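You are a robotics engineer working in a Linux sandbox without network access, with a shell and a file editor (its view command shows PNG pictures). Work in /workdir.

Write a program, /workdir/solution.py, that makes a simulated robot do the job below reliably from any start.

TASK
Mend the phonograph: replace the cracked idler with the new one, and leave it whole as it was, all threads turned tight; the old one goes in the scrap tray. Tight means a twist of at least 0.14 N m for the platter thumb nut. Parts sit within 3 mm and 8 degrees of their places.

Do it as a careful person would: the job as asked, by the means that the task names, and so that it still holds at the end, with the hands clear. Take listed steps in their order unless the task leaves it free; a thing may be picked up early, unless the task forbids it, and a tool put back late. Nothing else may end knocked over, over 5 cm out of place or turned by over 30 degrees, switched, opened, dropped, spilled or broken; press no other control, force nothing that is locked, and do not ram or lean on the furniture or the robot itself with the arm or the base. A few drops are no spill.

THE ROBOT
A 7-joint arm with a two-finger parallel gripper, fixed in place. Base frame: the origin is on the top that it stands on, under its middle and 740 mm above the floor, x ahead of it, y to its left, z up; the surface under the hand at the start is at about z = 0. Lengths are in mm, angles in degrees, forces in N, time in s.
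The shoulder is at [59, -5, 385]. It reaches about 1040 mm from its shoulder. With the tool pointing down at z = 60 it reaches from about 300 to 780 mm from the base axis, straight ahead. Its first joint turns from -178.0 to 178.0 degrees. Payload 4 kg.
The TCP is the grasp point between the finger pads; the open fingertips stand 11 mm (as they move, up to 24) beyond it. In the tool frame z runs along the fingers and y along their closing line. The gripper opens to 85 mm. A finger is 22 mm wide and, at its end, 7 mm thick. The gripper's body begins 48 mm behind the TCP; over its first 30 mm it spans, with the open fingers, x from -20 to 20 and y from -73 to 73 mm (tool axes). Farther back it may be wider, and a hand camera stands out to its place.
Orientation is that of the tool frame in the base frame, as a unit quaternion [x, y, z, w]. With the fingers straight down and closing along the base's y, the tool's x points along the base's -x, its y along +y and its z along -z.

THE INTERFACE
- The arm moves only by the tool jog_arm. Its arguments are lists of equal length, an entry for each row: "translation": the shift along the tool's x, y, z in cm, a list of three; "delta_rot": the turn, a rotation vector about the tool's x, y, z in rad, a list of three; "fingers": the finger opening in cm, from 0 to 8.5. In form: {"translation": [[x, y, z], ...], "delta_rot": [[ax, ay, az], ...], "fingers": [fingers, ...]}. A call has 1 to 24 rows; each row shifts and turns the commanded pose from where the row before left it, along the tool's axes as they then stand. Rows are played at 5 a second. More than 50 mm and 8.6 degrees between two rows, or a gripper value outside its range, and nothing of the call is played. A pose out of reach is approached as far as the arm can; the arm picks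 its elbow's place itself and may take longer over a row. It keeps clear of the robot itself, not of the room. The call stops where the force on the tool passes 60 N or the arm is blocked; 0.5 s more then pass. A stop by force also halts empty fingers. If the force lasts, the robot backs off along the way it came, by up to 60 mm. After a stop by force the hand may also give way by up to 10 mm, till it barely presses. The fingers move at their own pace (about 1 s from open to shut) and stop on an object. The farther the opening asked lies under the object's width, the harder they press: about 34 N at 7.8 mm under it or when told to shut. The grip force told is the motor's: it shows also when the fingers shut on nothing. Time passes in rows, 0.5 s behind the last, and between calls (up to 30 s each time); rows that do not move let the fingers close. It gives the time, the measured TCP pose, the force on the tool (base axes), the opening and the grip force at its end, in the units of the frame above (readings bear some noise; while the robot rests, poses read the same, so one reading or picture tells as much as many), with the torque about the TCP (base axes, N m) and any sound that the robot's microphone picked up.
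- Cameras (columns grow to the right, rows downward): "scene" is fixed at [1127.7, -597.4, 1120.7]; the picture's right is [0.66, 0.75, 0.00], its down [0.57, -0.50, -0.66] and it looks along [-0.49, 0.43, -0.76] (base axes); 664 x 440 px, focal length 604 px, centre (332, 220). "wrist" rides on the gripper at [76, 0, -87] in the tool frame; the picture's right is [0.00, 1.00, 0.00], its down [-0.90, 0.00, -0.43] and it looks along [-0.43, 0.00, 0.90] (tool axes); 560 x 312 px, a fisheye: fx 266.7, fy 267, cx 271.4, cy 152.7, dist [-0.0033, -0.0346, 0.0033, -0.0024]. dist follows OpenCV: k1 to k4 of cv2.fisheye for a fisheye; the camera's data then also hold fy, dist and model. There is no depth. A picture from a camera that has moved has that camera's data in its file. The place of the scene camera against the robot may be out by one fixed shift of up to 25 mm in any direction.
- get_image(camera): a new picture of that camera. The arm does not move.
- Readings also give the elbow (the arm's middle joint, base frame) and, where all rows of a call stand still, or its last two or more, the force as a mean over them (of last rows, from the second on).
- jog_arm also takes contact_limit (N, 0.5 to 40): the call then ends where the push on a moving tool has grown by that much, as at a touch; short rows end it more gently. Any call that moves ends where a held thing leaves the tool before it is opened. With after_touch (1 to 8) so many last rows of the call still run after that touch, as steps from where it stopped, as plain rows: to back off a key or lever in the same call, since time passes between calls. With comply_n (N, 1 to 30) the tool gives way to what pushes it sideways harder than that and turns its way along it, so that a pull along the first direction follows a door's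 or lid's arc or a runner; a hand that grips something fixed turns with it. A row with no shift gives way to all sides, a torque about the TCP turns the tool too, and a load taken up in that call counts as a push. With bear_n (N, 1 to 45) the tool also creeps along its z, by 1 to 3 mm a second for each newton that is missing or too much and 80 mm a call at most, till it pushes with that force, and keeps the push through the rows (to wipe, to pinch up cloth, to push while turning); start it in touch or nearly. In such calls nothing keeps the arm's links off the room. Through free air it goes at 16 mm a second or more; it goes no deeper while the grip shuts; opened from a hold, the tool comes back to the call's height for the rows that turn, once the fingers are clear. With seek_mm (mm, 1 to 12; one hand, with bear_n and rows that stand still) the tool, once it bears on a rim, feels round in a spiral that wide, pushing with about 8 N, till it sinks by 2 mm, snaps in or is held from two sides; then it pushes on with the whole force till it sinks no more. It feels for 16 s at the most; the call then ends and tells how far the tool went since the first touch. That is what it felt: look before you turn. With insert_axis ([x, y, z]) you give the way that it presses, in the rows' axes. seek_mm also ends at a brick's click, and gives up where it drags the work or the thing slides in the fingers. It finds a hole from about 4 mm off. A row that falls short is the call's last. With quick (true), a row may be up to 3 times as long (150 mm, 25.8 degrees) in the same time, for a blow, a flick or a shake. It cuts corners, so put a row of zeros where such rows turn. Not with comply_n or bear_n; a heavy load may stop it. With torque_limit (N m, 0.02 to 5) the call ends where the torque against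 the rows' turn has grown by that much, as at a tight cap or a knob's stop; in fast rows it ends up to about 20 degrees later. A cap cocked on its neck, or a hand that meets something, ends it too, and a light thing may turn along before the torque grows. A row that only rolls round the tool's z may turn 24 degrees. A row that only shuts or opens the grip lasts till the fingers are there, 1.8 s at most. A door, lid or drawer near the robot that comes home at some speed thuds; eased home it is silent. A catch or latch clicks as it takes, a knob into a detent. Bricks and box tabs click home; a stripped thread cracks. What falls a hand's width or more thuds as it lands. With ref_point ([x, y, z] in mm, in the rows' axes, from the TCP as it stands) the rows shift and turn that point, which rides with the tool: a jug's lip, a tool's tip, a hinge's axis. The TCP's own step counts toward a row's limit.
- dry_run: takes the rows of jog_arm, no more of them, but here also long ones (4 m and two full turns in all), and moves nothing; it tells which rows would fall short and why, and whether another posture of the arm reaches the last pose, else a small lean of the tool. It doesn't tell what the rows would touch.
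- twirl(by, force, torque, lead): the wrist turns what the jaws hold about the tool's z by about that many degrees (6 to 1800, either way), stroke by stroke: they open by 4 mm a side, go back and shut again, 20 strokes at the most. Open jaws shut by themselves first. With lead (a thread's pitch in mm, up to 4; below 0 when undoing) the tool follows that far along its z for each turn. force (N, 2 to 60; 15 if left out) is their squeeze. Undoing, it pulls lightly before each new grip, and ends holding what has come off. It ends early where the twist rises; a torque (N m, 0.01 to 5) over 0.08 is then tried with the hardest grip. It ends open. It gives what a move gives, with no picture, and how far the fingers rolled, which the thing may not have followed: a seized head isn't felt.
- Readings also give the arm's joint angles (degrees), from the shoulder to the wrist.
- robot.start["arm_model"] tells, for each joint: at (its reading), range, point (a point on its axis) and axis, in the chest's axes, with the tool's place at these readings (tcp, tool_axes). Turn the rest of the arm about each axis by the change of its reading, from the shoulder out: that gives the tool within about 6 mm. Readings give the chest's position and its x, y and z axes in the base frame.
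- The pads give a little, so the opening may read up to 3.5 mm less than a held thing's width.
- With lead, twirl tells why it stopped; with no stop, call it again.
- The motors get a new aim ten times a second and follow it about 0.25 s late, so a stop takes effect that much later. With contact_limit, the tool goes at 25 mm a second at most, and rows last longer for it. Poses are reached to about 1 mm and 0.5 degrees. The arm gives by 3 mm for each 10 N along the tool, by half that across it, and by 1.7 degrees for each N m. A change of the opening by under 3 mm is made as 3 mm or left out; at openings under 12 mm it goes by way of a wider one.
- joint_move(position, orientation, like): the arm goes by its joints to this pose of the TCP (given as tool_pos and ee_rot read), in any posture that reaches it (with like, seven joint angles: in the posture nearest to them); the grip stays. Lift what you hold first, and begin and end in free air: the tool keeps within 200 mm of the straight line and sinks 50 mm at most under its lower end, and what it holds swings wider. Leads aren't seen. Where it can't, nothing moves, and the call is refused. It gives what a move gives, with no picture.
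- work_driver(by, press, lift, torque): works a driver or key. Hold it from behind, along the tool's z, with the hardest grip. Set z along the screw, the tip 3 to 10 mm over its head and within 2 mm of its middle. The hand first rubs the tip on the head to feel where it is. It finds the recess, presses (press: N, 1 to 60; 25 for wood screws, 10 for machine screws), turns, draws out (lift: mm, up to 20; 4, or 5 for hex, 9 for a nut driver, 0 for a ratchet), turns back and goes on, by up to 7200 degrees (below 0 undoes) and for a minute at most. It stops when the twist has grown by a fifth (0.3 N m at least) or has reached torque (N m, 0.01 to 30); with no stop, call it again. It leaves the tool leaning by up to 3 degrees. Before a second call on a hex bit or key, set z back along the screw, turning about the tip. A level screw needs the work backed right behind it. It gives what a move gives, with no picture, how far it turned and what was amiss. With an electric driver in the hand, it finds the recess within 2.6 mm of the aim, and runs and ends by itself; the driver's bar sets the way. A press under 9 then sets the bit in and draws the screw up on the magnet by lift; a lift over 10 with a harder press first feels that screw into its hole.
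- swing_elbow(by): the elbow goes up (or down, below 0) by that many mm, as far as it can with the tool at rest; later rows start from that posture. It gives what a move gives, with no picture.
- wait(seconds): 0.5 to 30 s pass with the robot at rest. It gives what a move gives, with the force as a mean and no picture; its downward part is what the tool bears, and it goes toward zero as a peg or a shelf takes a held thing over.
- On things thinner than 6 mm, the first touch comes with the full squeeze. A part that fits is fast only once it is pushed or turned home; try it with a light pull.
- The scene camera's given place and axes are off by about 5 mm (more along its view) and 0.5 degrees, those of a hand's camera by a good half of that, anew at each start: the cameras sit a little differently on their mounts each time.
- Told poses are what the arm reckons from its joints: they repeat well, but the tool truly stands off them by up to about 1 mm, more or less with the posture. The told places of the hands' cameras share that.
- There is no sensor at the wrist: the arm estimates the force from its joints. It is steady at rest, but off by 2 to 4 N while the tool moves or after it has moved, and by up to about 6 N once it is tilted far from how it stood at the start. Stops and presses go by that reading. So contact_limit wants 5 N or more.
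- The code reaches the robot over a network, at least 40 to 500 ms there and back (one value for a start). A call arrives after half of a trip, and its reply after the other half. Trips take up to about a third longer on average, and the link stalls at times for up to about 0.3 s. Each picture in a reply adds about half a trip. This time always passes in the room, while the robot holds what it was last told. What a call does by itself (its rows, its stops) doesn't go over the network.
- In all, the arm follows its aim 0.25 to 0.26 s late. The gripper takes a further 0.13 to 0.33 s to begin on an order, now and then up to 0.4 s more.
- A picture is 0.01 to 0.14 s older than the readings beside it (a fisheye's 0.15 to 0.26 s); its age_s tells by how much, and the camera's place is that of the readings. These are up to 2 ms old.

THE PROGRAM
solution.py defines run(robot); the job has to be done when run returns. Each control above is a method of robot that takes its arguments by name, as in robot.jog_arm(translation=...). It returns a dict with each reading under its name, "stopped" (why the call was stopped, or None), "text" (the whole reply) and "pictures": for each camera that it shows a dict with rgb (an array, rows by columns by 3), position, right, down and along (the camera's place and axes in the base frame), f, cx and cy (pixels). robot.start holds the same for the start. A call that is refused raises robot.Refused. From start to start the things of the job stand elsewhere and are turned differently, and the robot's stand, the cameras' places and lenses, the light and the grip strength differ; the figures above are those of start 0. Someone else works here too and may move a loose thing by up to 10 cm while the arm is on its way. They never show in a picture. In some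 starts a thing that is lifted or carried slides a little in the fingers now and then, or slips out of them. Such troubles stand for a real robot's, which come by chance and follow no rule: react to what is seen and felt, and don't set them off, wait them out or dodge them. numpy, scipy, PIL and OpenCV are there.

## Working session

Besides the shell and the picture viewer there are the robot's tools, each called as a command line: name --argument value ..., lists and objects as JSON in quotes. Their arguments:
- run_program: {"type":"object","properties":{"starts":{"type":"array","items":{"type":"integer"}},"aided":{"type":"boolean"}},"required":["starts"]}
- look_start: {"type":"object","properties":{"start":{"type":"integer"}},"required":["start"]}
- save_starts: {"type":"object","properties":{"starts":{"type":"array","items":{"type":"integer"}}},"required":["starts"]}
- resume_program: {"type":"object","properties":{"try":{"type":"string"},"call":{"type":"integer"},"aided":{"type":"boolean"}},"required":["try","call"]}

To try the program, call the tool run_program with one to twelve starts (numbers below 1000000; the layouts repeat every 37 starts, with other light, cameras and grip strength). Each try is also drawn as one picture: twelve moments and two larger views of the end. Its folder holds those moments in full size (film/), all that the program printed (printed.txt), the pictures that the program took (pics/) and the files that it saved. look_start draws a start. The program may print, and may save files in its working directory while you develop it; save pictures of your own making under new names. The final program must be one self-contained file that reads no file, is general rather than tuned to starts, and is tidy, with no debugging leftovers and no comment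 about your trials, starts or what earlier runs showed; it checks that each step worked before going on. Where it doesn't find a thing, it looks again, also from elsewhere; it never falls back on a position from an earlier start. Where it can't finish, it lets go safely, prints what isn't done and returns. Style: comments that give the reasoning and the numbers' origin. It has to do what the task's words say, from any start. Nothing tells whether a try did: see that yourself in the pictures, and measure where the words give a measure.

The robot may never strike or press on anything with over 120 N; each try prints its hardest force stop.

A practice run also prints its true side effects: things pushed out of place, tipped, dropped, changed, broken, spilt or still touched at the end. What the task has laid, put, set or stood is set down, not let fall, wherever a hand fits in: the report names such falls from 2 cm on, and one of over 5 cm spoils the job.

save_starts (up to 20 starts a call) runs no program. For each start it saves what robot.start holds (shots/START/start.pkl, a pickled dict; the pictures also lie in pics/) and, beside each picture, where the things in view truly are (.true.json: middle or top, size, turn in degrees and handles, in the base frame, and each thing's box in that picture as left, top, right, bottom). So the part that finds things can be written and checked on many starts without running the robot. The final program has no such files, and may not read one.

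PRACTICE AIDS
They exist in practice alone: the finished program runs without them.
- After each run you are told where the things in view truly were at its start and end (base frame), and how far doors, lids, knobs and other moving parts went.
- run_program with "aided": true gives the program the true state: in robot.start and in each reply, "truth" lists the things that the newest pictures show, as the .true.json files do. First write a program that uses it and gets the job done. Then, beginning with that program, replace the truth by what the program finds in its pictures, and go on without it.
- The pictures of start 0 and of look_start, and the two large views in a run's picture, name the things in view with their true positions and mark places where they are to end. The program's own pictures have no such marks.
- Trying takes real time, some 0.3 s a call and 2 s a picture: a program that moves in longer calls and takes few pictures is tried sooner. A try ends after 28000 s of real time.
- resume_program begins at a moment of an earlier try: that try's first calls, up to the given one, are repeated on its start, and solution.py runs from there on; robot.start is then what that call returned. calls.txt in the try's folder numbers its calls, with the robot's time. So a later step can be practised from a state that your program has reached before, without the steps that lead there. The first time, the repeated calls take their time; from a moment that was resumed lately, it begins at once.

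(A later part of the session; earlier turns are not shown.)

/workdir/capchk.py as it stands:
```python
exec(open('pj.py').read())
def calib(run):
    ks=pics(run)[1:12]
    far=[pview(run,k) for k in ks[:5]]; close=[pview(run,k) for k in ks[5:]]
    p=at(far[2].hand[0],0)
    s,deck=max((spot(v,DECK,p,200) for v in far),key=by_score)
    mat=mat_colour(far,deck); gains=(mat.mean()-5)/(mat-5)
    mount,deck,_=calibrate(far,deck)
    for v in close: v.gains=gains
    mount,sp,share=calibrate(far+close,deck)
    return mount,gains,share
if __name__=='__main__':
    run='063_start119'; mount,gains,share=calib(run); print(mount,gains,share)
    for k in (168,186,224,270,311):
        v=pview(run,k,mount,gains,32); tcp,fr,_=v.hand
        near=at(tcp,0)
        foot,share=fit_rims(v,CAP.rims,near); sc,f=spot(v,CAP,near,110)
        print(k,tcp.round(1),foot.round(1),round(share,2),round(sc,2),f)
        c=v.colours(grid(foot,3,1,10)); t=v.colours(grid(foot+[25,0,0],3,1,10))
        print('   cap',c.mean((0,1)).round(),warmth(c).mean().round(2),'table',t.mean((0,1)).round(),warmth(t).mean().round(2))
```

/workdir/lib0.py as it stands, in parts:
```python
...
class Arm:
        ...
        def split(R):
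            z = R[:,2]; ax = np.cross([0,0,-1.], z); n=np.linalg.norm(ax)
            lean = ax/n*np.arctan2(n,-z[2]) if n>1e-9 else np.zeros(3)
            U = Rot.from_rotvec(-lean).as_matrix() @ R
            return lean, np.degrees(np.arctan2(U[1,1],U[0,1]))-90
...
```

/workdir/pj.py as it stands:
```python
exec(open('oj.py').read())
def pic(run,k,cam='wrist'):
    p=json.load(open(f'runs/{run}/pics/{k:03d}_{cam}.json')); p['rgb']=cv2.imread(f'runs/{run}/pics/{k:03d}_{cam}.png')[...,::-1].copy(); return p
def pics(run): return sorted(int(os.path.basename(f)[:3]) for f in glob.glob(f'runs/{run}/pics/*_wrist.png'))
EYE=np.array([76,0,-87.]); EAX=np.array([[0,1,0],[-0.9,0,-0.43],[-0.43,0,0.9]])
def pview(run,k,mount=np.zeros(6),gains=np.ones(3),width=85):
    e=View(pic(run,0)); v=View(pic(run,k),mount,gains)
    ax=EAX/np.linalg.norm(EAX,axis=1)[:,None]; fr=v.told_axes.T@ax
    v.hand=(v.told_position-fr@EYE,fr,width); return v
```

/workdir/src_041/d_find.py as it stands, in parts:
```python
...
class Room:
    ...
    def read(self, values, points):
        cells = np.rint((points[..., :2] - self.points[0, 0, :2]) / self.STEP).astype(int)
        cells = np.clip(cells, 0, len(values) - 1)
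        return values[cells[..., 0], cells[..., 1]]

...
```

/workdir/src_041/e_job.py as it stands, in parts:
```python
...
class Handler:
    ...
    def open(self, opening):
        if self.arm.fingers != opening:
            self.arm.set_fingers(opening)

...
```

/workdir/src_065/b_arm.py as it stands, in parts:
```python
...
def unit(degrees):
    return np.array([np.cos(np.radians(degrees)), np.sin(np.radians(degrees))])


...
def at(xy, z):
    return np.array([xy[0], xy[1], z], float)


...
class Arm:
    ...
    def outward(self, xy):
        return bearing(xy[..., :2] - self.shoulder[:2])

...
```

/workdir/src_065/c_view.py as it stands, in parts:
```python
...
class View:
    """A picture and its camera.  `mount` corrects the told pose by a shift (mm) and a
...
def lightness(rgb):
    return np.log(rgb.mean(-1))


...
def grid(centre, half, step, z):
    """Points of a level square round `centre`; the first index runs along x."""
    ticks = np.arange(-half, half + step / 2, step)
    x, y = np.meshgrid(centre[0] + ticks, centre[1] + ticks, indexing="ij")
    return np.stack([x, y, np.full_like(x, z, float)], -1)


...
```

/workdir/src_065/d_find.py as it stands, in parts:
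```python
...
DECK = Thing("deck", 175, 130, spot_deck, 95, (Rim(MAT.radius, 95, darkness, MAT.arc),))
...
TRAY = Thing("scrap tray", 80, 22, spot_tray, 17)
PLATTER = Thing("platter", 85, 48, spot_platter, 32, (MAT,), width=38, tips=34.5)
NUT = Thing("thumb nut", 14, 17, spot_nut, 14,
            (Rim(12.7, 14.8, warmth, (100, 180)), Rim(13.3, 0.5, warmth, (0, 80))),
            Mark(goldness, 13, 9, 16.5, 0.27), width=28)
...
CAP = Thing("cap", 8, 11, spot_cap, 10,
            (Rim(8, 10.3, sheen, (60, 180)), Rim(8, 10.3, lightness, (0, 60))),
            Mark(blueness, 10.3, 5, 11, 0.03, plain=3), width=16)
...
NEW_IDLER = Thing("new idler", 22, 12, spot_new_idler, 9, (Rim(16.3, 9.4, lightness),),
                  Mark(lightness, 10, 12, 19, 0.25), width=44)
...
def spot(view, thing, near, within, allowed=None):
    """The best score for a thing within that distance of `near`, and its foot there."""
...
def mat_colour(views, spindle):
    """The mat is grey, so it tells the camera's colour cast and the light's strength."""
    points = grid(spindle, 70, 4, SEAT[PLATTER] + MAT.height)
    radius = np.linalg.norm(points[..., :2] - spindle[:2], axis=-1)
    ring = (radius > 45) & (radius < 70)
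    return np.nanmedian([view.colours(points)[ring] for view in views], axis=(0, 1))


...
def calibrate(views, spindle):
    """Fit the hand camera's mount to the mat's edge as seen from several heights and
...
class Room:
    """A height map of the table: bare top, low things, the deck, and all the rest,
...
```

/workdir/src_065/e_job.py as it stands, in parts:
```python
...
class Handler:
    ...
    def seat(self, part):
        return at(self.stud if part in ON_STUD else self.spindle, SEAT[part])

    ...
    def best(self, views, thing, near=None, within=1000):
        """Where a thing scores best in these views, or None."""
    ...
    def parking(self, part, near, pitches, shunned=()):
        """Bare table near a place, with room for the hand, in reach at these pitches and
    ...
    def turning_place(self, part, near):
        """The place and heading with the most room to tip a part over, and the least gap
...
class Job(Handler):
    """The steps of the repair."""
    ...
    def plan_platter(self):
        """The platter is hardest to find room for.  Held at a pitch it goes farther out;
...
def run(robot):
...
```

```bash
cd /workdir && cat > rooms.py <<'E'
# rebuild the surveyed room of unaided runs from their pictures
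exec(open('capchk.py').read().split("if __name__")[0])
from multiprocessing import Pool
def build(run):
    n=int(run.split('start')[1])%37
    class Rb: start=pickle.load(open(f'shots/{n}/start.pkl','rb'))
    job=Job(Rb); job.scene=View(pic(run,0,'scene'))
    ks=pics(run)[1:12]; far=[pview(run,k) for k in ks[:5]]; close=[pview(run,k) for k in ks[5:]]
    s,deck=max((spot(v,DECK,at(far[2].hand[0],0),200) for v in far),key=by_score)
    mat=mat_colour(far,deck); job.gains=(mat.mean()-5)/(mat-5); job.mat_light=lightness(mat)
    job.mount,deck,_=calibrate(far,deck)
    for v in close: v.gains=job.gains
    job.mount,job.spindle,share=calibrate(far+close,deck)
    if share<0.8: return None
    views=[v for k in pics(run)[1:] if k<70 for v in [pview(run,k,job.mount,job.gains)] if v.hand[0][2]>370]
    for t in (DECK,PLATTER,NUT): job.places[t]=job.seat(t)
    for t in (TRAY,NEW_IDLER):
        f=job.best(views,t)
        if f is not None: job.places[t]=f
        job.room=Room(views,job.places,job.scene)
    job.stances[NUT]=job.arm.outward(job.spindle),0
    job.plan_platter()
    job.stud=job.spindle+np.c_[unit(job.room.yaw),unit(job.room.yaw+90)]@[-40,-40]
    r=job.room
    return run,dict(n=n,spindle=job.spindle,stud=job.stud,kept=job.kept_free,pst=job.stances[PLATTER],places={t.name:p for t,p in job.places.items()},
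        fixed=r.fixed.astype(np.int16),deck=r.deck.astype(np.int16),top=r.top,leeway=r.leeway.astype(np.float32),open_air=r.open_air,yaw=r.yaw)
def load(d):
    class Rb: start=pickle.load(open(f'shots/{d["n"]}/start.pkl','rb'))
    job=Job(Rb); job.spindle,job.stud,job.kept_free=d['spindle'],d['stud'],d['kept']; job.stances[PLATTER]=d['pst']
    job.places.update({THINGS[n]:p for n,p in d['places'].items()})
    r=job.room=Room.__new__(Room); r.places=job.places; r.points=grid((400,0),900,5.,0)
    r.fixed,r.deck,r.top,r.leeway,r.open_air,r.yaw=d['fixed']*1.,d['deck']*1.,d['top'],d['leeway'],d['open_air'],d['yaw']
    return job
def states(d):
    """(label, job, part) at the moments when a part may have to be turned"""
    job=load(d); P=job.places
    keepn=P.pop(NUT); yield 'nut0',job,NUT
    P[NUT]=keepn; P[NUT]=job.parking(NUT,keepn,(0,))[1]
    P[PLATTER]=job.parking(PLATTER,P[PLATTER],(d['pst'][1],))[1]
    yield 'cap0',job,CAP
    P[CAP]=job.parking(CAP,job.seat(CAP),(0,))[1]
    P.pop(NEW_IDLER,None); yield 'idler',job,NEW_IDLER
    P.pop(CAP); P[PLATTER]=job.seat(PLATTER); P.pop(NUT); yield 'nut1',job,NUT
if __name__=='__main__':
    runs=[r[5:] for r in sorted(glob.glob('runs/06[1-6]_*'))]
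    with Pool(2) as p: D=dict(x for x in p.map(build,runs) if x)
    pickle.dump(D,open('rooms.pkl','wb')); print(len(D))
E
time OMP_NUM_THREADS=1 python rooms.py && cat > tp0.py <<'E'
exec(open('rooms.py').read().split("if __name__")[0])
D=pickle.load(open('rooms.pkl','rb'))
def one(run):
    s=f"{run} L{D[run]['n']:2d}"; g=[]
    for lab,job,part in states(D[run]):
        try: f,h,gap=job.turning_place(part,at(job.spindle,0)); s+=f" {lab} {gap:4.0f}"
        except Trouble: s+=f" {lab} none"; gap=-99
        g.append(gap)
    return s,g
with Pool(2) as p: o=p.map(one,sorted(D,key=lambda r:D[r]['n']))
print('\n'.join(s for s,g in o if min(g)<5)); print((np.array([g for s,g in o])<-5).mean(0))
E
time OMP_NUM_THREADS=1 python tp0.py
```

```text
72
real	8m57.319s
user	16m54.695s
sys	0m41.467s
Traceback (most recent call last):
  File "/workdir/tp0.py", line 1, in <module>
    exec(open('rooms.py').read().split("if __name__")[0])
    ~~~~^^^^^^^^^^^^^^^^^^^^^^^^^^^^^^^^^^^^^^^^^^^^^^^^^
  File "<string>", line 2
    exec(open('capchk.py').read().split("
                                        ^
SyntaxError: unterminated string literal (detected at line 2)

real	0m0.051s
user	0m0.030s
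sys	0m0.011s
```

```bash
cd /workdir && ls && wc -l src/*.py && cat src/e_job.py
```

```text
aud.pkl
aud.py
bd1.png
bd1.py
bd2.py
build.py
c96.py
cal1.py
capchk.py
capcrop.png
capmiss.png
chk.sh
col2.py
col3.py
cst.py
dev.py
dk1.py
dk2.py
drops.py
ed.py
elb.py
elb2.py
ex1.py
exp.py
exp_fall.py
exp_turn.py
eye10.py
fd.py
ff1.py
ff2.py
ff3.py
ff4.py
ff5.py
final_042.py
final_047.py
final_059.py
final_061.py
final_064.py
final_065.py
fl.py
hide.py
hov.pkl
hov.py
hov2.py
hov3.py
hov4.py
hov5.pkl
hov5.py
hov6.py
hov7.py
hov8.py
hov_by.pkl
ih1.py
ih2.py
ih3.py
ih4.py
ih5.py
lg.sh
lib0.py
lk1.py
lk2.py
m.png
mm.py
mont.py
mv1.py
od1.py
od2.py
od3.py
od4.py
off.py
oj.py
pics
pj.py
pk.py
pk2.py
pk3.py
plan.py
plot.py
r97.py
r97b.py
r97c.py
rim1.py
rm1.py
rooms.pkl
rooms.py
runs
shots
sl.png
sl.py
solution.py
src
src_022
src_025
src_036
src_041
src_042
src_045
src_047
src_058a
src_059
src_061
src_065
st1.py
start0
t1.py
t10.py
t2.py
t3.py
t4.py
t5.py
t6.py
t7.py
t8.py
t9.py
tab.py
tmp1.py
tmp2.py
ton.png
ton.py
ton2.py
ton3.py
tp0.py
tp1.py
tp2.py
tp3.py
tr.pkl
tr.png
tr.py
tr1.png
tr1.py
tr2.py
tr3.pkl
tr3.py
tr4.py
truthfind.py
ty1.py
ty2.py
ud.png
ud.py
ud2.py
ud3.py
v
vis0.py
zoom.py
   33 src/a_head.py
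    6 src/a_head0.py
  175 src/b_arm.py
  211 src/c_view.py
  365 src/d_find.py
 1173 src/e_job.py
   67 src/z_dev.py
 2030 total


# ------------------------------------------------------- looking and handling

HOVER = 55.0    # from this far back the camera sees a part clear of the fingers
HALF_FINGER = 11.0
PITCHES = (0, 4, -4, 8, -8, 12, -12, 16, -16, 20, 25, 30, 35, 40, 45)
# The hand as balls (x, y, z in the tool frame; radius): links, camera, wrist.
HAND = ((0, 55, -35, 20), (0, -55, -35, 20), (75, 0, -85, 55), (0, 0, -150, 55))
SWEEP = 140.0   # all of these stay within this radius of the tool's axis
# The pitches between which a part is tipped over.  The cap topples from 59 degrees on,
# the nut from 70, the idler from 77.
SWINGS = {CAP: (45, -23), NUT: (55, -33), NEW_IDLER: (55, -33)}


def by_score(hit):
    return hit[0]


def tilt(axis, heading):
    """The pitch at which the fingers lie along an axis, seen across that heading."""
    return -float(np.degrees(np.arctan2(axis[:2] @ unit(heading), axis[2])))


@dataclass
class Hold:
    """How a part sits in the fingers: it stands upright when the tool has this pitch."""
    part: Thing
    pitch: float
    offset: np.ndarray          # the part's foot in the tool frame
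    seen: np.ndarray = None     # the same as the camera saw it when the fingers had shut

    @classmethod
    def plan(cls, part, pitch):
        """A leaning finger's lower corner keeps the height of a straight one's end, and
        the tool's axis crosses the part's 4 mm over its top: the pads then cover most."""
        lean = np.radians(abs(pitch))
        crossing = part.height + 4
        from_tips = (crossing - part.tips - HALF_FINGER * np.sin(lean)) / np.cos(lean)
        return cls(part, pitch, np.array([0, 0, tip_reach(part.width) - from_tips])
                   - crossing * tool_frame(0, pitch)[2])

    def tcp(self, foot, heading):
        return foot - tool_frame(heading, self.pitch) @ self.offset


@dataclass
class Loss:
    """Where a thing was last, and what has been tried since."""
    place: np.ndarray
    searches: int = 0
    stances: list = field(default_factory=list)     # those that missed it
    vacant: list = field(default_factory=list)      # places where it only seemed to be


class Handler:
    """Finds things, picks them up, carries them and sets them down."""

    def __init__(self, robot):
        self.robot = robot
        self.arm = Arm(robot)
        eye = View(robot.start["pictures"]["wrist"])
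        self.eye_place = (eye.told_position - self.arm.pos) @ self.arm.frame
        self.eye_axes = eye.told_axes @ self.arm.frame
        self.scene = View(robot.start["pictures"]["scene"])
        self.mount, self.gains, self.mat_light = np.zeros(6), np.ones(3), None
        self.places = {}        # where each thing's foot was last seen or set
        self.losses = {}        # for things that are no longer there
        self.room = None
        self.stations = []      # points from which the hand camera sees the whole table
        self.kept_free = None   # where the platter is to go
        self.stances = {}       # the heading and pitch for each part on its pin
        self.hold = None
        self.spindle = self.stud = None
        self.troubled = False   # whether anything has gone wrong so far

    def seat(self, part):
        return at(self.stud if part in ON_STUD else self.spindle, SEAT[part])

    def seated(self, part):
        return part in self.places and self.places[part][2] > Room.LOW

    def in_tray(self, foot):
        """An idler's middle lies within 45 mm of the tray's if it is inside, else 72 mm off."""
        return TRAY in self.places and np.linalg.norm((foot - self.places[TRAY])[:2]) < 45

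    def lose(self, thing):
        if thing in self.places:
            self.losses[thing] = Loss(self.places.pop(thing))

    # ---- looking

    def look(self):
        """A picture of the hand camera.  The hand's pose is taken from the camera's,
        which is read after the arm has settled."""
        picture = self.robot.get_image(camera="wrist")["pictures"]["wrist"]
        view = View(picture, self.mount, self.gains)
        frame = view.told_axes.T @ self.eye_axes
        view.hand = (view.told_position - frame @ self.eye_place, frame, self.arm.width)
        keep(self, view)  # DEV
        return view

    def look_round(self, point, rolls=(-144, -72, 0, 72, 144)):
        """Pictures at several rolls of the hand: each shows a band along the closing line."""
        arm, views = self.arm, []
        if arm.wrist_roll() * rolls[0] < 0:
            rolls = rolls[::-1]
        for roll in rolls:
            arm.move(point, arm.outward(point) + roll, rest=2)
            views.append(self.look())
            if roll == 0:
                arm.raise_elbow()
        return views

    def station(self, place, z=380.0):
        """A point over a place, or as near as the arm gets at that height, which clears
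        the 265 mm leaflet."""
        arm = self.arm
        reach = np.clip(np.linalg.norm((place - arm.shoulder)[:2]), 340, 600)
        return at(arm.shoulder[:2] + reach * unit(arm.outward(place)), z)

    def best(self, views, thing, near=None, within=1000):
        """Where a thing scores best in these views, or None."""
        near = at(self.arm.shoulder, 0) if near is None else near
        on_table = self.room and thing is not DECK and near[2] < 10
        allowed = self.room.on_table if on_table else None
        score, foot = max((spot(v, thing, near, within, allowed) for v in views), key=by_score)
        log("best", thing.name, score, foot)  # DEV
        return foot if score > 0.62 else None

    def find_mark(self, views, part, near, within):
        """The best score for a small part's mark on all that it can rest on, and its foot."""
        room, step = self.room, max(1.5, part.radius / 8)
        heights = room.heights(part)
        free = np.all([room.distance(foot) > (thing.width + part.radius) / 2
                       for thing, foot in self.places.items() if thing not in (part, TRAY)], axis=0)
        if part in self.losses:
            # A part that falls from a hand's height, or is moved, mostly stays within 100 mm.
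            distance = room.distance(self.losses[part].place)
            free = free * np.interp(distance, [100, 350], [1.35, 0.55])
            for place in self.losses[part].vacant:
                free[room.distance(place) < 10] *= 0.3
        if part is NUT and TRAY in self.places:
            # The tray's inner corners look a little like the nut.
            free = free * np.where(room.distance(self.places[TRAY]) < TRAY.radius + 5, 0.4, 1)
        # Table or tray; mat or plate, whose edge it may overhang; round its own seat, where
        # the bare pin looks a little like the cap.
        off_pin = room.distance(self.seat(part))
        grounds = [(0, free * room.top * (heights <= room.LOW)),
                   *((z, free * ndimage.binary_dilation(heights == z, iterations=2))
                     for z in (MAT.height, room.PLATE, SEAT[PLATTER] + MAT.height)),
                   (SEAT[part], (off_pin < 24) * np.where((part is CAP) & (off_pin < 8), 0.3, 1))]
        hits = [(0, near)]
        for z, ground in grounds:
            feet = grid(near, within, step, z)
            weights = room.sample(ground, feet)
            if weights.any():
                scores = part.mark.scores(views, feet, step, room.hides) * weights
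                hits.append((scores.max(), feet.reshape(-1, 3)[scores.argmax()]))
        log("marks", part.name, *[x for hit in hits[1:] for x in hit])  # DEV
        return max(hits, key=by_score)

    def find(self, views, thing, near, within):
        """A thing's likeliest score, foot and axis.  A score of 1 is the least to go by,
        and 2 leaves no doubt."""
        if thing is PLATTER:
            pose = fallen_platter(views, near, self.mat_light)
            if pose and pose[0][2] > 8:
                return 2, *pose
        elif thing.mark:
            score, foot = self.find_mark(views, thing, near, within)
            if score > 1:
                # The fit's lean scatters by up to 15 degrees on an idler that lies flat.
                pose = (foot, UP) if thing in (NUT, CAP) else idler_pose(views, thing, foot)
                return score, *(pose if 0.4 < pose[1][2] < np.cos(np.radians(15)) else (foot, UP))
            # On its side it shows by its colour alone, which counts only near where it fell.
            if thing in self.losses:
                near, within = self.losses[thing].place, min(within, 170)
        foot = self.best(views, thing, at(near, 0), within)
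        if foot is None and thing is NEW_IDLER:
            foot = idler_on_edge(views, self.room, near, self.mat_light)
        return (0 if foot is None else 1 if thing.mark else 2), foot, UP

    def search(self, thing):
        """Look for a thing round its last place, then from the stations.  A part that may
        have fallen is fetched into the open, so that it ends on the table in any case."""
        arm, room = self.arm, self.room
        fell = thing in self.losses
        self.lose(thing)
        points, hits = list(self.stations), []
        if thing in self.losses:
            # From 230 mm up the cap is still 14 pixels wide.  Each new search looks from
            # another side and lower down, where other things glare or hide it.
            loss = self.losses[thing]
            again, loss.searches = loss.searches > 0, loss.searches + 1
            wanted = loss.place[:2] + 70 * again * unit(135 * loss.searches)
            reach = room.distance(arm.shoulder)
            free = (room.leeway > SWEEP) & (reach > 340) & (reach < 700)
            nearest = room.points[free][room.distance(wanted)[free].argmin()]
            points.insert(0, at(nearest, 180 if again else 230))
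        self.rise(max(200 - arm.aim[2], 0))
        self.spread(OPEN)
        self.untwist()
        for point in points:
            self.travel(point, arm.outward(point) + arm.wrist_roll())
            hits.append(self.find(self.look_round(point), thing, point, 1.6 * point[2]))
            if hits[-1][0] > 1.9:
                break
        score, foot, axis = max(hits, key=by_score)
        log("found", thing.name, score, foot, axis)  # DEV
        if score < 1 and thing is CAP:
            # Back on its stud, it does not show against the new idler's bright face.
            foot = self.seat(CAP)
        elif score < 1:
            raise Trouble(f"the {thing.name} is not to be seen")
        # The cracked idler may stay in the tray, unless it leans on the wall and can be had.
        scrapped = (thing is OLD_IDLER and self.in_tray(foot)
                    and (axis[2] == 1 or len(self.losses[thing].stances) > 1))
        # A part that someone has only moved stands as it stood.
        moved = not fell and score > 1 and foot[2] == 0 and axis[2] == 1
        if scrapped or moved or not (thing.mark or foot[2] > 0):
            self.places[thing] = foot
        else:
            self.salvage(thing, foot, axis)

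    def hover(self, part, foot, heading, pitch):
        """Go where the open fingers point at a part, and look."""
        self.spread(part.width + 16)
        self.untwist()
        tcp = Hold.plan(part, pitch).tcp(foot, heading)
        self.travel(tcp - HOVER * tool_frame(heading, pitch)[:, 2], heading, pitch)
        return self.look()

    def measure(self, view, thing, near):
        """A thing's place by its rims (None: not there), and whether the view was
        straight enough and the fit good enough to work by it."""
        foot, share = fit_rims(view, thing.rims, near)
        if share < 0.8:
            # Someone may have moved it by up to 100 mm.
            found = self.best([view], thing, near, 110)
            if found is None:
                return None, False
            foot, share = fit_rims(view, thing.rims, found)
        log("measure", thing.name, foot, share, "last", near, "tcp", self.arm.pos, self.arm.reply["joint angles"])  # DEV
        return foot, share > 0.55 and np.linalg.norm(foot - near) < 8

    def locate(self, part, pitch=None):
        """Hover over a part on the table and measure its place; returns the stance."""
        for _ in range(5):
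            if part not in self.places:
                self.search(part)
            last = self.places[part]
            stance = self.stance(part, last, pitch)
            foot, sure = self.measure(self.hover(part, last, *stance), part, last)
            if foot is None:
                self.search(part)
                continue
            self.places[part] = foot
            if sure:
                return stance
            if np.linalg.norm(foot - last) < 5:
                # It is there, but leans or is partly hidden: fetch it into the open.
                self.salvage(part, foot, UP)
        raise Trouble(f"the {part.name} cannot be made out")

    # ---- planning

    def stance(self, part, foot, pitch=None, headings=None, axis=UP, lean_cost=60, shunned=()):
        """The heading and pitch that reach a part with the most room for the hand.  The
        pitch counts from the part's axis, which has to lean along the heading.  Costs are
        in degrees of roll: a gap of 20 mm is free, one of 0 costs as much as a lean of 7."""
        arm, room = self.arm, self.room
        outward = arm.outward(foot)
        span = part.width / 2 + 12
        balls = np.array([(0, y, z, 10) for y in (-span, span) for z in (15, -10)] + list(HAND))
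        heights = room.heights(part)
        near = (room.distance(foot) < 220) & (heights > foot[2] + part.tips + 2) & ~room.open_air
        columns = np.r_[np.c_[room.points[near][:, :2], heights[near]], [[0, 0, 0]]]
        options = []
        for heading in outward + np.arange(-135, 136, 15) if headings is None else headings:
< truncated lines 434-969 >
...  rest, aside = arm.force, np.zeros(2)
        for _ in range(30):
            load = arm.force - rest
            if done() or load[2] > 48:
                break
            shift = np.clip(aside + 0.15 * load[:2], -3, 3) - aside
            aside += shift
            arm.follow(arm.aim + at(shift, -1.5))
            log("strain", arm.pos, arm.force, arm.width)  # DEV
        return done()

    def tug_cap(self, heading, pitch):
        """A steady pull of 20 N tips the deck up; against a tug of one row its inertia
        holds it down.  If the cap stays on, the pins are measured again later."""
        self.close_on(CAP, heading, pitch)
        for tug in (20, 30, 40):
            if self.lift(tug, step=tug + 1):
                return
            self.troubled = True
        self.let_go(SEAT[CAP])
        raise Trouble("the cap does not come off")

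    def pull_off_cap(self):
        """Far out the shoulder has little strength to spare.  At 730 mm it lifts 10 N with
        the hand upright, 17 with the hand pitched so that the wrist comes in to 555 mm, and
        over 20 with the elbow let down sideways to its own height as well."""
        arm, seat = self.arm, self.seat(CAP)
        beyond = np.linalg.norm((seat - arm.shoulder)[:2]) - 555
        if beyond < 0:
            return self.tug_cap(*self.stances[CAP])
        # At over 35 degrees the wrist would stand straight.
        stance = self.stance(CAP, seat, min(np.degrees(np.arcsin(beyond / arm.hand_length)), 35))
        self.hover(CAP, seat, *stance)
        drop = arm.reply["elbow"][2] - arm.shoulder[2] - 50
        arm.swing_elbow(-drop)
        try:
            self.tug_cap(*stance)
        finally:
            arm.swing_elbow(drop)

    def feel_top(self, xy, z, heading, pitch):
        """Touch a top expected at z with the shut fingertips; returns its height."""
        arm = self.arm
        self.spread(0)
        tips = tip_reach(0) * tool_frame(heading, pitch)[:, 2]
        arm.move(at(xy, z + 12) - tips, heading, pitch, rest=1)
        arm.follow(arm.aim - [0, 0, 17], step=2, contact_limit=6)
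        log("top", arm.pos + tips, arm.force, arm.reply["stopped"])  # DEV
        return (arm.pos + tips)[2]

    def take_off(self, part):
        """Take a part off its pin."""
        self.sight_seat(part)
        self.places[part] = self.seat(part)
        if part is NUT:
            self.unscrew()
        elif part is CAP:
            self.pull_off_cap()
        else:
            self.close_on(part, *self.stances[part])
        self.lift_clear()

    def put_on(self, part, rest, play, roll=0):
        """Fetch a part and slide it over its pin till its foot is `rest` over the seat,
        or within `play` of that."""
        arm = self.arm
        if self.seated(part):
            self.clear_away(part)
        if part in (NEW_IDLER, PLATTER):
            self.check_deck()
        heading, pitch = self.stances[part]
        heading += roll
        self.pick(part, pitch)
        seat = self.seat(part)
        self.carry(seat + [0, 0, ON_TOP[part] + 14], heading)
        if not self.holds(part):
            raise Trouble(f"the {part.name} has turned in the fingers")
        # The bare steel cap does not stand out against the idler; its snap tells later.
        if part is not CAP:
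            self.check_slide()
        mark("fit " + part.name, self)  # DEV
        arm.move(self.hold.tcp(seat + [0, 0, ON_TOP[part] + 5], heading), rest=1)
        goal = seat[2] + rest
        for attempt in range(3):
            if attempt:
                # It rests on the pin's tip or on a shoulder: feel round for the way down.
                down = (-arm.frame[2]).tolist()
                arm.follow(arm.aim, rest=2, bear_n=8, seek_mm=5, insert_axis=down)
            if self.lower(goal - 3, 8) < goal + play:
                return
        raise Trouble(f"the {part.name} does not go on")

    # ---- the thumb nut

    def stroke(self, turn, height):
        """Take the nut afresh at that height over its seat and turn it by that many
        degrees, anticlockwise if positive."""
        arm = self.arm
        self.spread(NUT.width + 10)
        arm.roll_to(-turn / 2)
        heading = arm.outward(self.spindle) - turn / 2
        arm.move(Hold.plan(NUT, 0).tcp(self.seat(NUT) + [0, 0, height], heading), heading)
        arm.set_fingers(0)
        if not self.holds(NUT):
            self.lose(NUT)
            raise Trouble("the fingers missed the thumb nut")
        arm.roll_to(turn / 2)
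        log("stroke", arm.pos, arm.force, arm.twist, arm.width, arm.reply["grip_force"], arm.reply["time_s"])  # DEV

    def comes_away(self):
        """Try the nut with a light pull.  The arm's own give is under 3 mm at that."""
        arm = self.arm
        low, before = arm.aim, arm.pos[2]
        arm.follow(low + [0, 0, 12], step=1.5, contact_limit=7)
        if arm.pos[2] - before > 7:
            return True
        arm.move(low)
        return False

    def unscrew(self):
        """Eight strokes take the nut off; the rest allow for grips that slip."""
        self.reach_down(NUT, *self.stances[NUT])
        for count in range(1, 15):
            self.stroke(STROKE, min(count * STROKE / 360, THREAD))
            if self.comes_away():
                self.hold = Hold.plan(NUT, 0)
                return
        raise Trouble("the thumb nut does not come off")

    def twist_held(self):
        """The twist that the nut stands while the fingers slip round it.  The reading
        ripples by 0.15 N m every 23 degrees of roll, so it is averaged over two ripples
        and set against the same rolls with open fingers."""
        arm, means = self.arm, []
        for opening in (NUT.width + 10, 0):
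            self.spread(NUT.width + 10)
            arm.roll_to(28)
            self.spread(opening)
            readings = []
            for roll in np.linspace(23, -19.2, 12):
                arm.roll_to(roll)
                readings.append(arm.twist)
            means.append(np.mean(readings))
            log("twists", np.array(readings))  # DEV
        log("twist held", means[1] - means[0])  # DEV
        return means[1] - means[0]

    # ---- the steps; each may be begun again after a trouble

    def clear_away(self, part):
        """Take a part off, park it, and see that it stands there."""
        if self.seated(part):
            self.take_off(part)
            self.park()
        self.locate(part)

    def find_stud(self):
        """The cracked idler sits on its stud somewhere under the platter's place."""
        point = at(self.spindle, 200)
        self.travel(point, self.arm.outward(point))
        views = self.look_round(point, (-45, 45))
        foot = self.best(views, OLD_IDLER, at(self.spindle, SEAT[OLD_IDLER]), PLATTER.radius)
        if foot is None:
            raise Trouble("the cracked idler is not to be seen")
        self.stud = fit_rims(views[-1], OLD_IDLER.rims, foot)[0][:2]
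        self.places[OLD_IDLER], self.places[CAP] = self.seat(OLD_IDLER), self.seat(CAP)
        # The fingers close across the line to the spindle, clear of it and of the motor's shaft.
        inward = bearing(self.spindle - self.stud) + 10
        stance = self.stance(OLD_IDLER, foot, headings=(inward, inward + 180))
        self.stances.update(dict.fromkeys(ON_STUD, stance))
        log("stud", self.stud, stance)  # DEV

    def scrap_old_idler(self):
        for thing in (TRAY, OLD_IDLER):
            if thing not in self.places:
                self.search(thing)
        if self.in_tray(self.places[OLD_IDLER]):
            return
        if self.seated(OLD_IDLER):
            self.take_off(OLD_IDLER)
        else:
            self.pick(OLD_IDLER)
        heading = self.approach_tray()
        self.carry(at(self.places[TRAY], TRAY.height + 10), heading)
        # The table lies 4 mm under the tray's floor, and its rim 18 mm over it.
        if not -2.5 < self.lower(-2) - TRAY_FLOOR < 12:
            raise Trouble("the cracked idler does not meet the tray's floor")
        self.let_go(0, spare=9)
        self.rise(50, rest=2)
        view = self.sight_tray()
        foot = self.best([view], OLD_IDLER, at(self.places[TRAY], TRAY_FLOOR), 60)
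        if foot is None or not self.in_tray(foot):
            self.lose(OLD_IDLER)
            raise Trouble("the cracked idler is not in the tray")
        self.places[OLD_IDLER] = at(foot, 0)

    def approach_tray(self):
        """Bring the held idler near the tray and sight that anew; returns the heading."""
        for _ in range(3):
            tray = self.places[TRAY]
            heading, pitch = self.stance(OLD_IDLER, at(tray, TRAY_FLOOR))
            # A lean of 16 degrees leaves the idler's middle 6 mm to settle.
            if abs(pitch - self.hold.pitch) > 16:
                self.park(pitch)
                self.pick(OLD_IDLER, pitch)
            self.hold.pitch = pitch
            # From a little way back the held idler does not hide the tray.
            self.carry(at(tray[:2] - 35 * unit(heading), 50), heading)
            self.sight_tray()
            if np.linalg.norm(self.places[TRAY] - tray) < 20:
                break
        return heading

    def sight_tray(self):
        view = self.look()
        foot = self.best([view], TRAY, self.places[TRAY], 130)
        if foot is None:
            self.lose(TRAY)
            raise Trouble("the scrap tray has gone from its place")
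        self.places[TRAY] = foot
        return view

    def fit_new_idler(self):
        # Off centre it hangs 11 mm high, far more than it can have slid unseen.
        self.put_on(NEW_IDLER, rest=0, play=5)
        self.let_go(SEAT[NEW_IDLER])
        # Seen at a slant, an idler that sits high seems shifted by half its height.
        if self.sight_seat(NEW_IDLER) > 4:
            raise Trouble("the new idler is not down on its stud")

    def fit_cap(self):
        arm = self.arm
        snaps = arm.snaps
        self.put_on(CAP, rest=1.5, play=3)
        self.let_go(SEAT[CAP])
        # The fingertips press it home: the pads alone hold only some 20 N along them.
        top = SEAT[CAP] + CAP.height
        self.feel_top(self.stud, top, *self.stances[CAP])
        over = arm.aim + [0, 0, 6]
        snapped = self.press(lambda: arm.snaps > snaps)
        arm.move(over)
        home = self.feel_top(self.stud, top, *self.stances[CAP])
        self.rise(HOVER)
        self.look()  # DEV
        if not snapped or abs(home - top) > 3:
            self.lose(CAP)
            raise Trouble("the cap does not snap home")

    def fit_platter(self):
        # Off centre it jams 14 mm high or more.
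        self.put_on(PLATTER, rest=0, play=7)
        self.let_go(SEAT[PLATTER])
        self.sight_seat(NUT)

    def start_nut(self):
        """Set the nut on the spindle and give it its first stroke in the same grip."""
        arm = self.arm
        self.put_on(NUT, rest=THREAD + 0.5, play=2.5, roll=STROKE / 2 - 5)
        self.rise(-1)
        arm.roll_to(-STROKE / 2)
        if self.comes_away():
            raise Trouble("the thumb nut's thread does not catch")
        self.places[NUT], self.hold = self.seat(NUT), None
        self.spread(NUT.width + 10)

    def tighten_nut(self):
        """Run the nut down till the fingers slip on it, at about 0.25 N m.  Its top has to
        be down by then, or the twist was that of a crossed thread."""
        arm = self.arm
        if not self.seated(NUT):
            self.start_nut()
        height = THREAD - STROKE / 360
        for _ in range(12):
            height -= STROKE / 360
            self.stroke(-STROKE, max(height, 0))
            if height < 0 and self.twist_held() > TIGHT:
                break
        else:
            raise Trouble("the thumb nut does not get tight")
        self.spread(NUT.width + 10)
        self.rise(25)
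        top = SEAT[NUT] + NUT.height
        felt = self.feel_top(self.spindle, top, split_frame(arm.frame)[0], 0)
        self.rise(HOVER)
        if felt > top + 2:
            raise Trouble("the thumb nut is tight before it is down")

    # ---- troubles

    def free_hand(self):
        """After a trouble: set down what is still held, or note where it was lost."""
        arm, hold = self.arm, self.hold
        arm.resync()
        if hold and not self.empty():
            self.lift_clear()
            return self.stow()
        if hold:
            self.places[hold.part], self.hold = self.held_foot(), None
            self.lose(hold.part)
        self.spread(min(arm.width + 16, OPEN))
        arm.follow(arm.aim + np.clip(200 - arm.aim[2], 0, HOVER) * UP)

    def perform(self, step):
        """Try a step till it works.  A refused call or a fit that breaks down on an odd
        picture is met like any other trouble, so that no part is left in the hand."""
        for attempt in range(8):
            try:
                if attempt:
                    self.free_hand()
                step()
                return True
            except Exception as trouble:
                print("Trouble:", trouble)
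                self.troubled = True
                log("TROUBLE", trouble if isinstance(trouble, Trouble) else traceback.format_exc()); mark("trouble", self); self.look()  # DEV
        return False

    def withdraw(self):
        """Leave the hand empty, open and well over everything.  A part that cannot be
        parked is let down where it is."""
        for attempt in range(3):
            try:
                if self.hold and not self.empty():
                    if attempt:
                        self.let_go(self.lower(-5))
                    else:
                        self.free_hand()
                self.spread(min(self.arm.width + 16, OPEN))
                self.rise(np.clip(250 - self.arm.aim[2], 0, 120))
                return self.spread(OPEN)
            except Exception as trouble:
                print("Trouble:", trouble)


def run(robot):
    job = Job(robot)
    steps = [("look over the table", job.survey),
             ("take off the thumb nut", lambda: job.clear_away(NUT)),
             ("take off the platter", lambda: job.clear_away(PLATTER)),
             ("find the cracked idler", job.find_stud),
             ("take off the cap", lambda: job.clear_away(CAP)),
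             ("scrap the cracked idler", job.scrap_old_idler),
             ("fit the new idler", job.fit_new_idler),
             ("fit the cap", job.fit_cap),
             ("fit the platter", job.fit_platter),
             ("start the thumb nut", job.start_nut),
             ("tighten the thumb nut", job.tighten_nut)]
    while steps:
        mark(steps[0][0], job)  # DEV
        if not job.perform(steps[0][1]):
            break
        steps.pop(0)
    job.withdraw()
    job.look()  # DEV
    if steps:
        print("Not done:", ", ".join(name for name, _ in steps))
    else:
        print("The phonograph is mended.")
```

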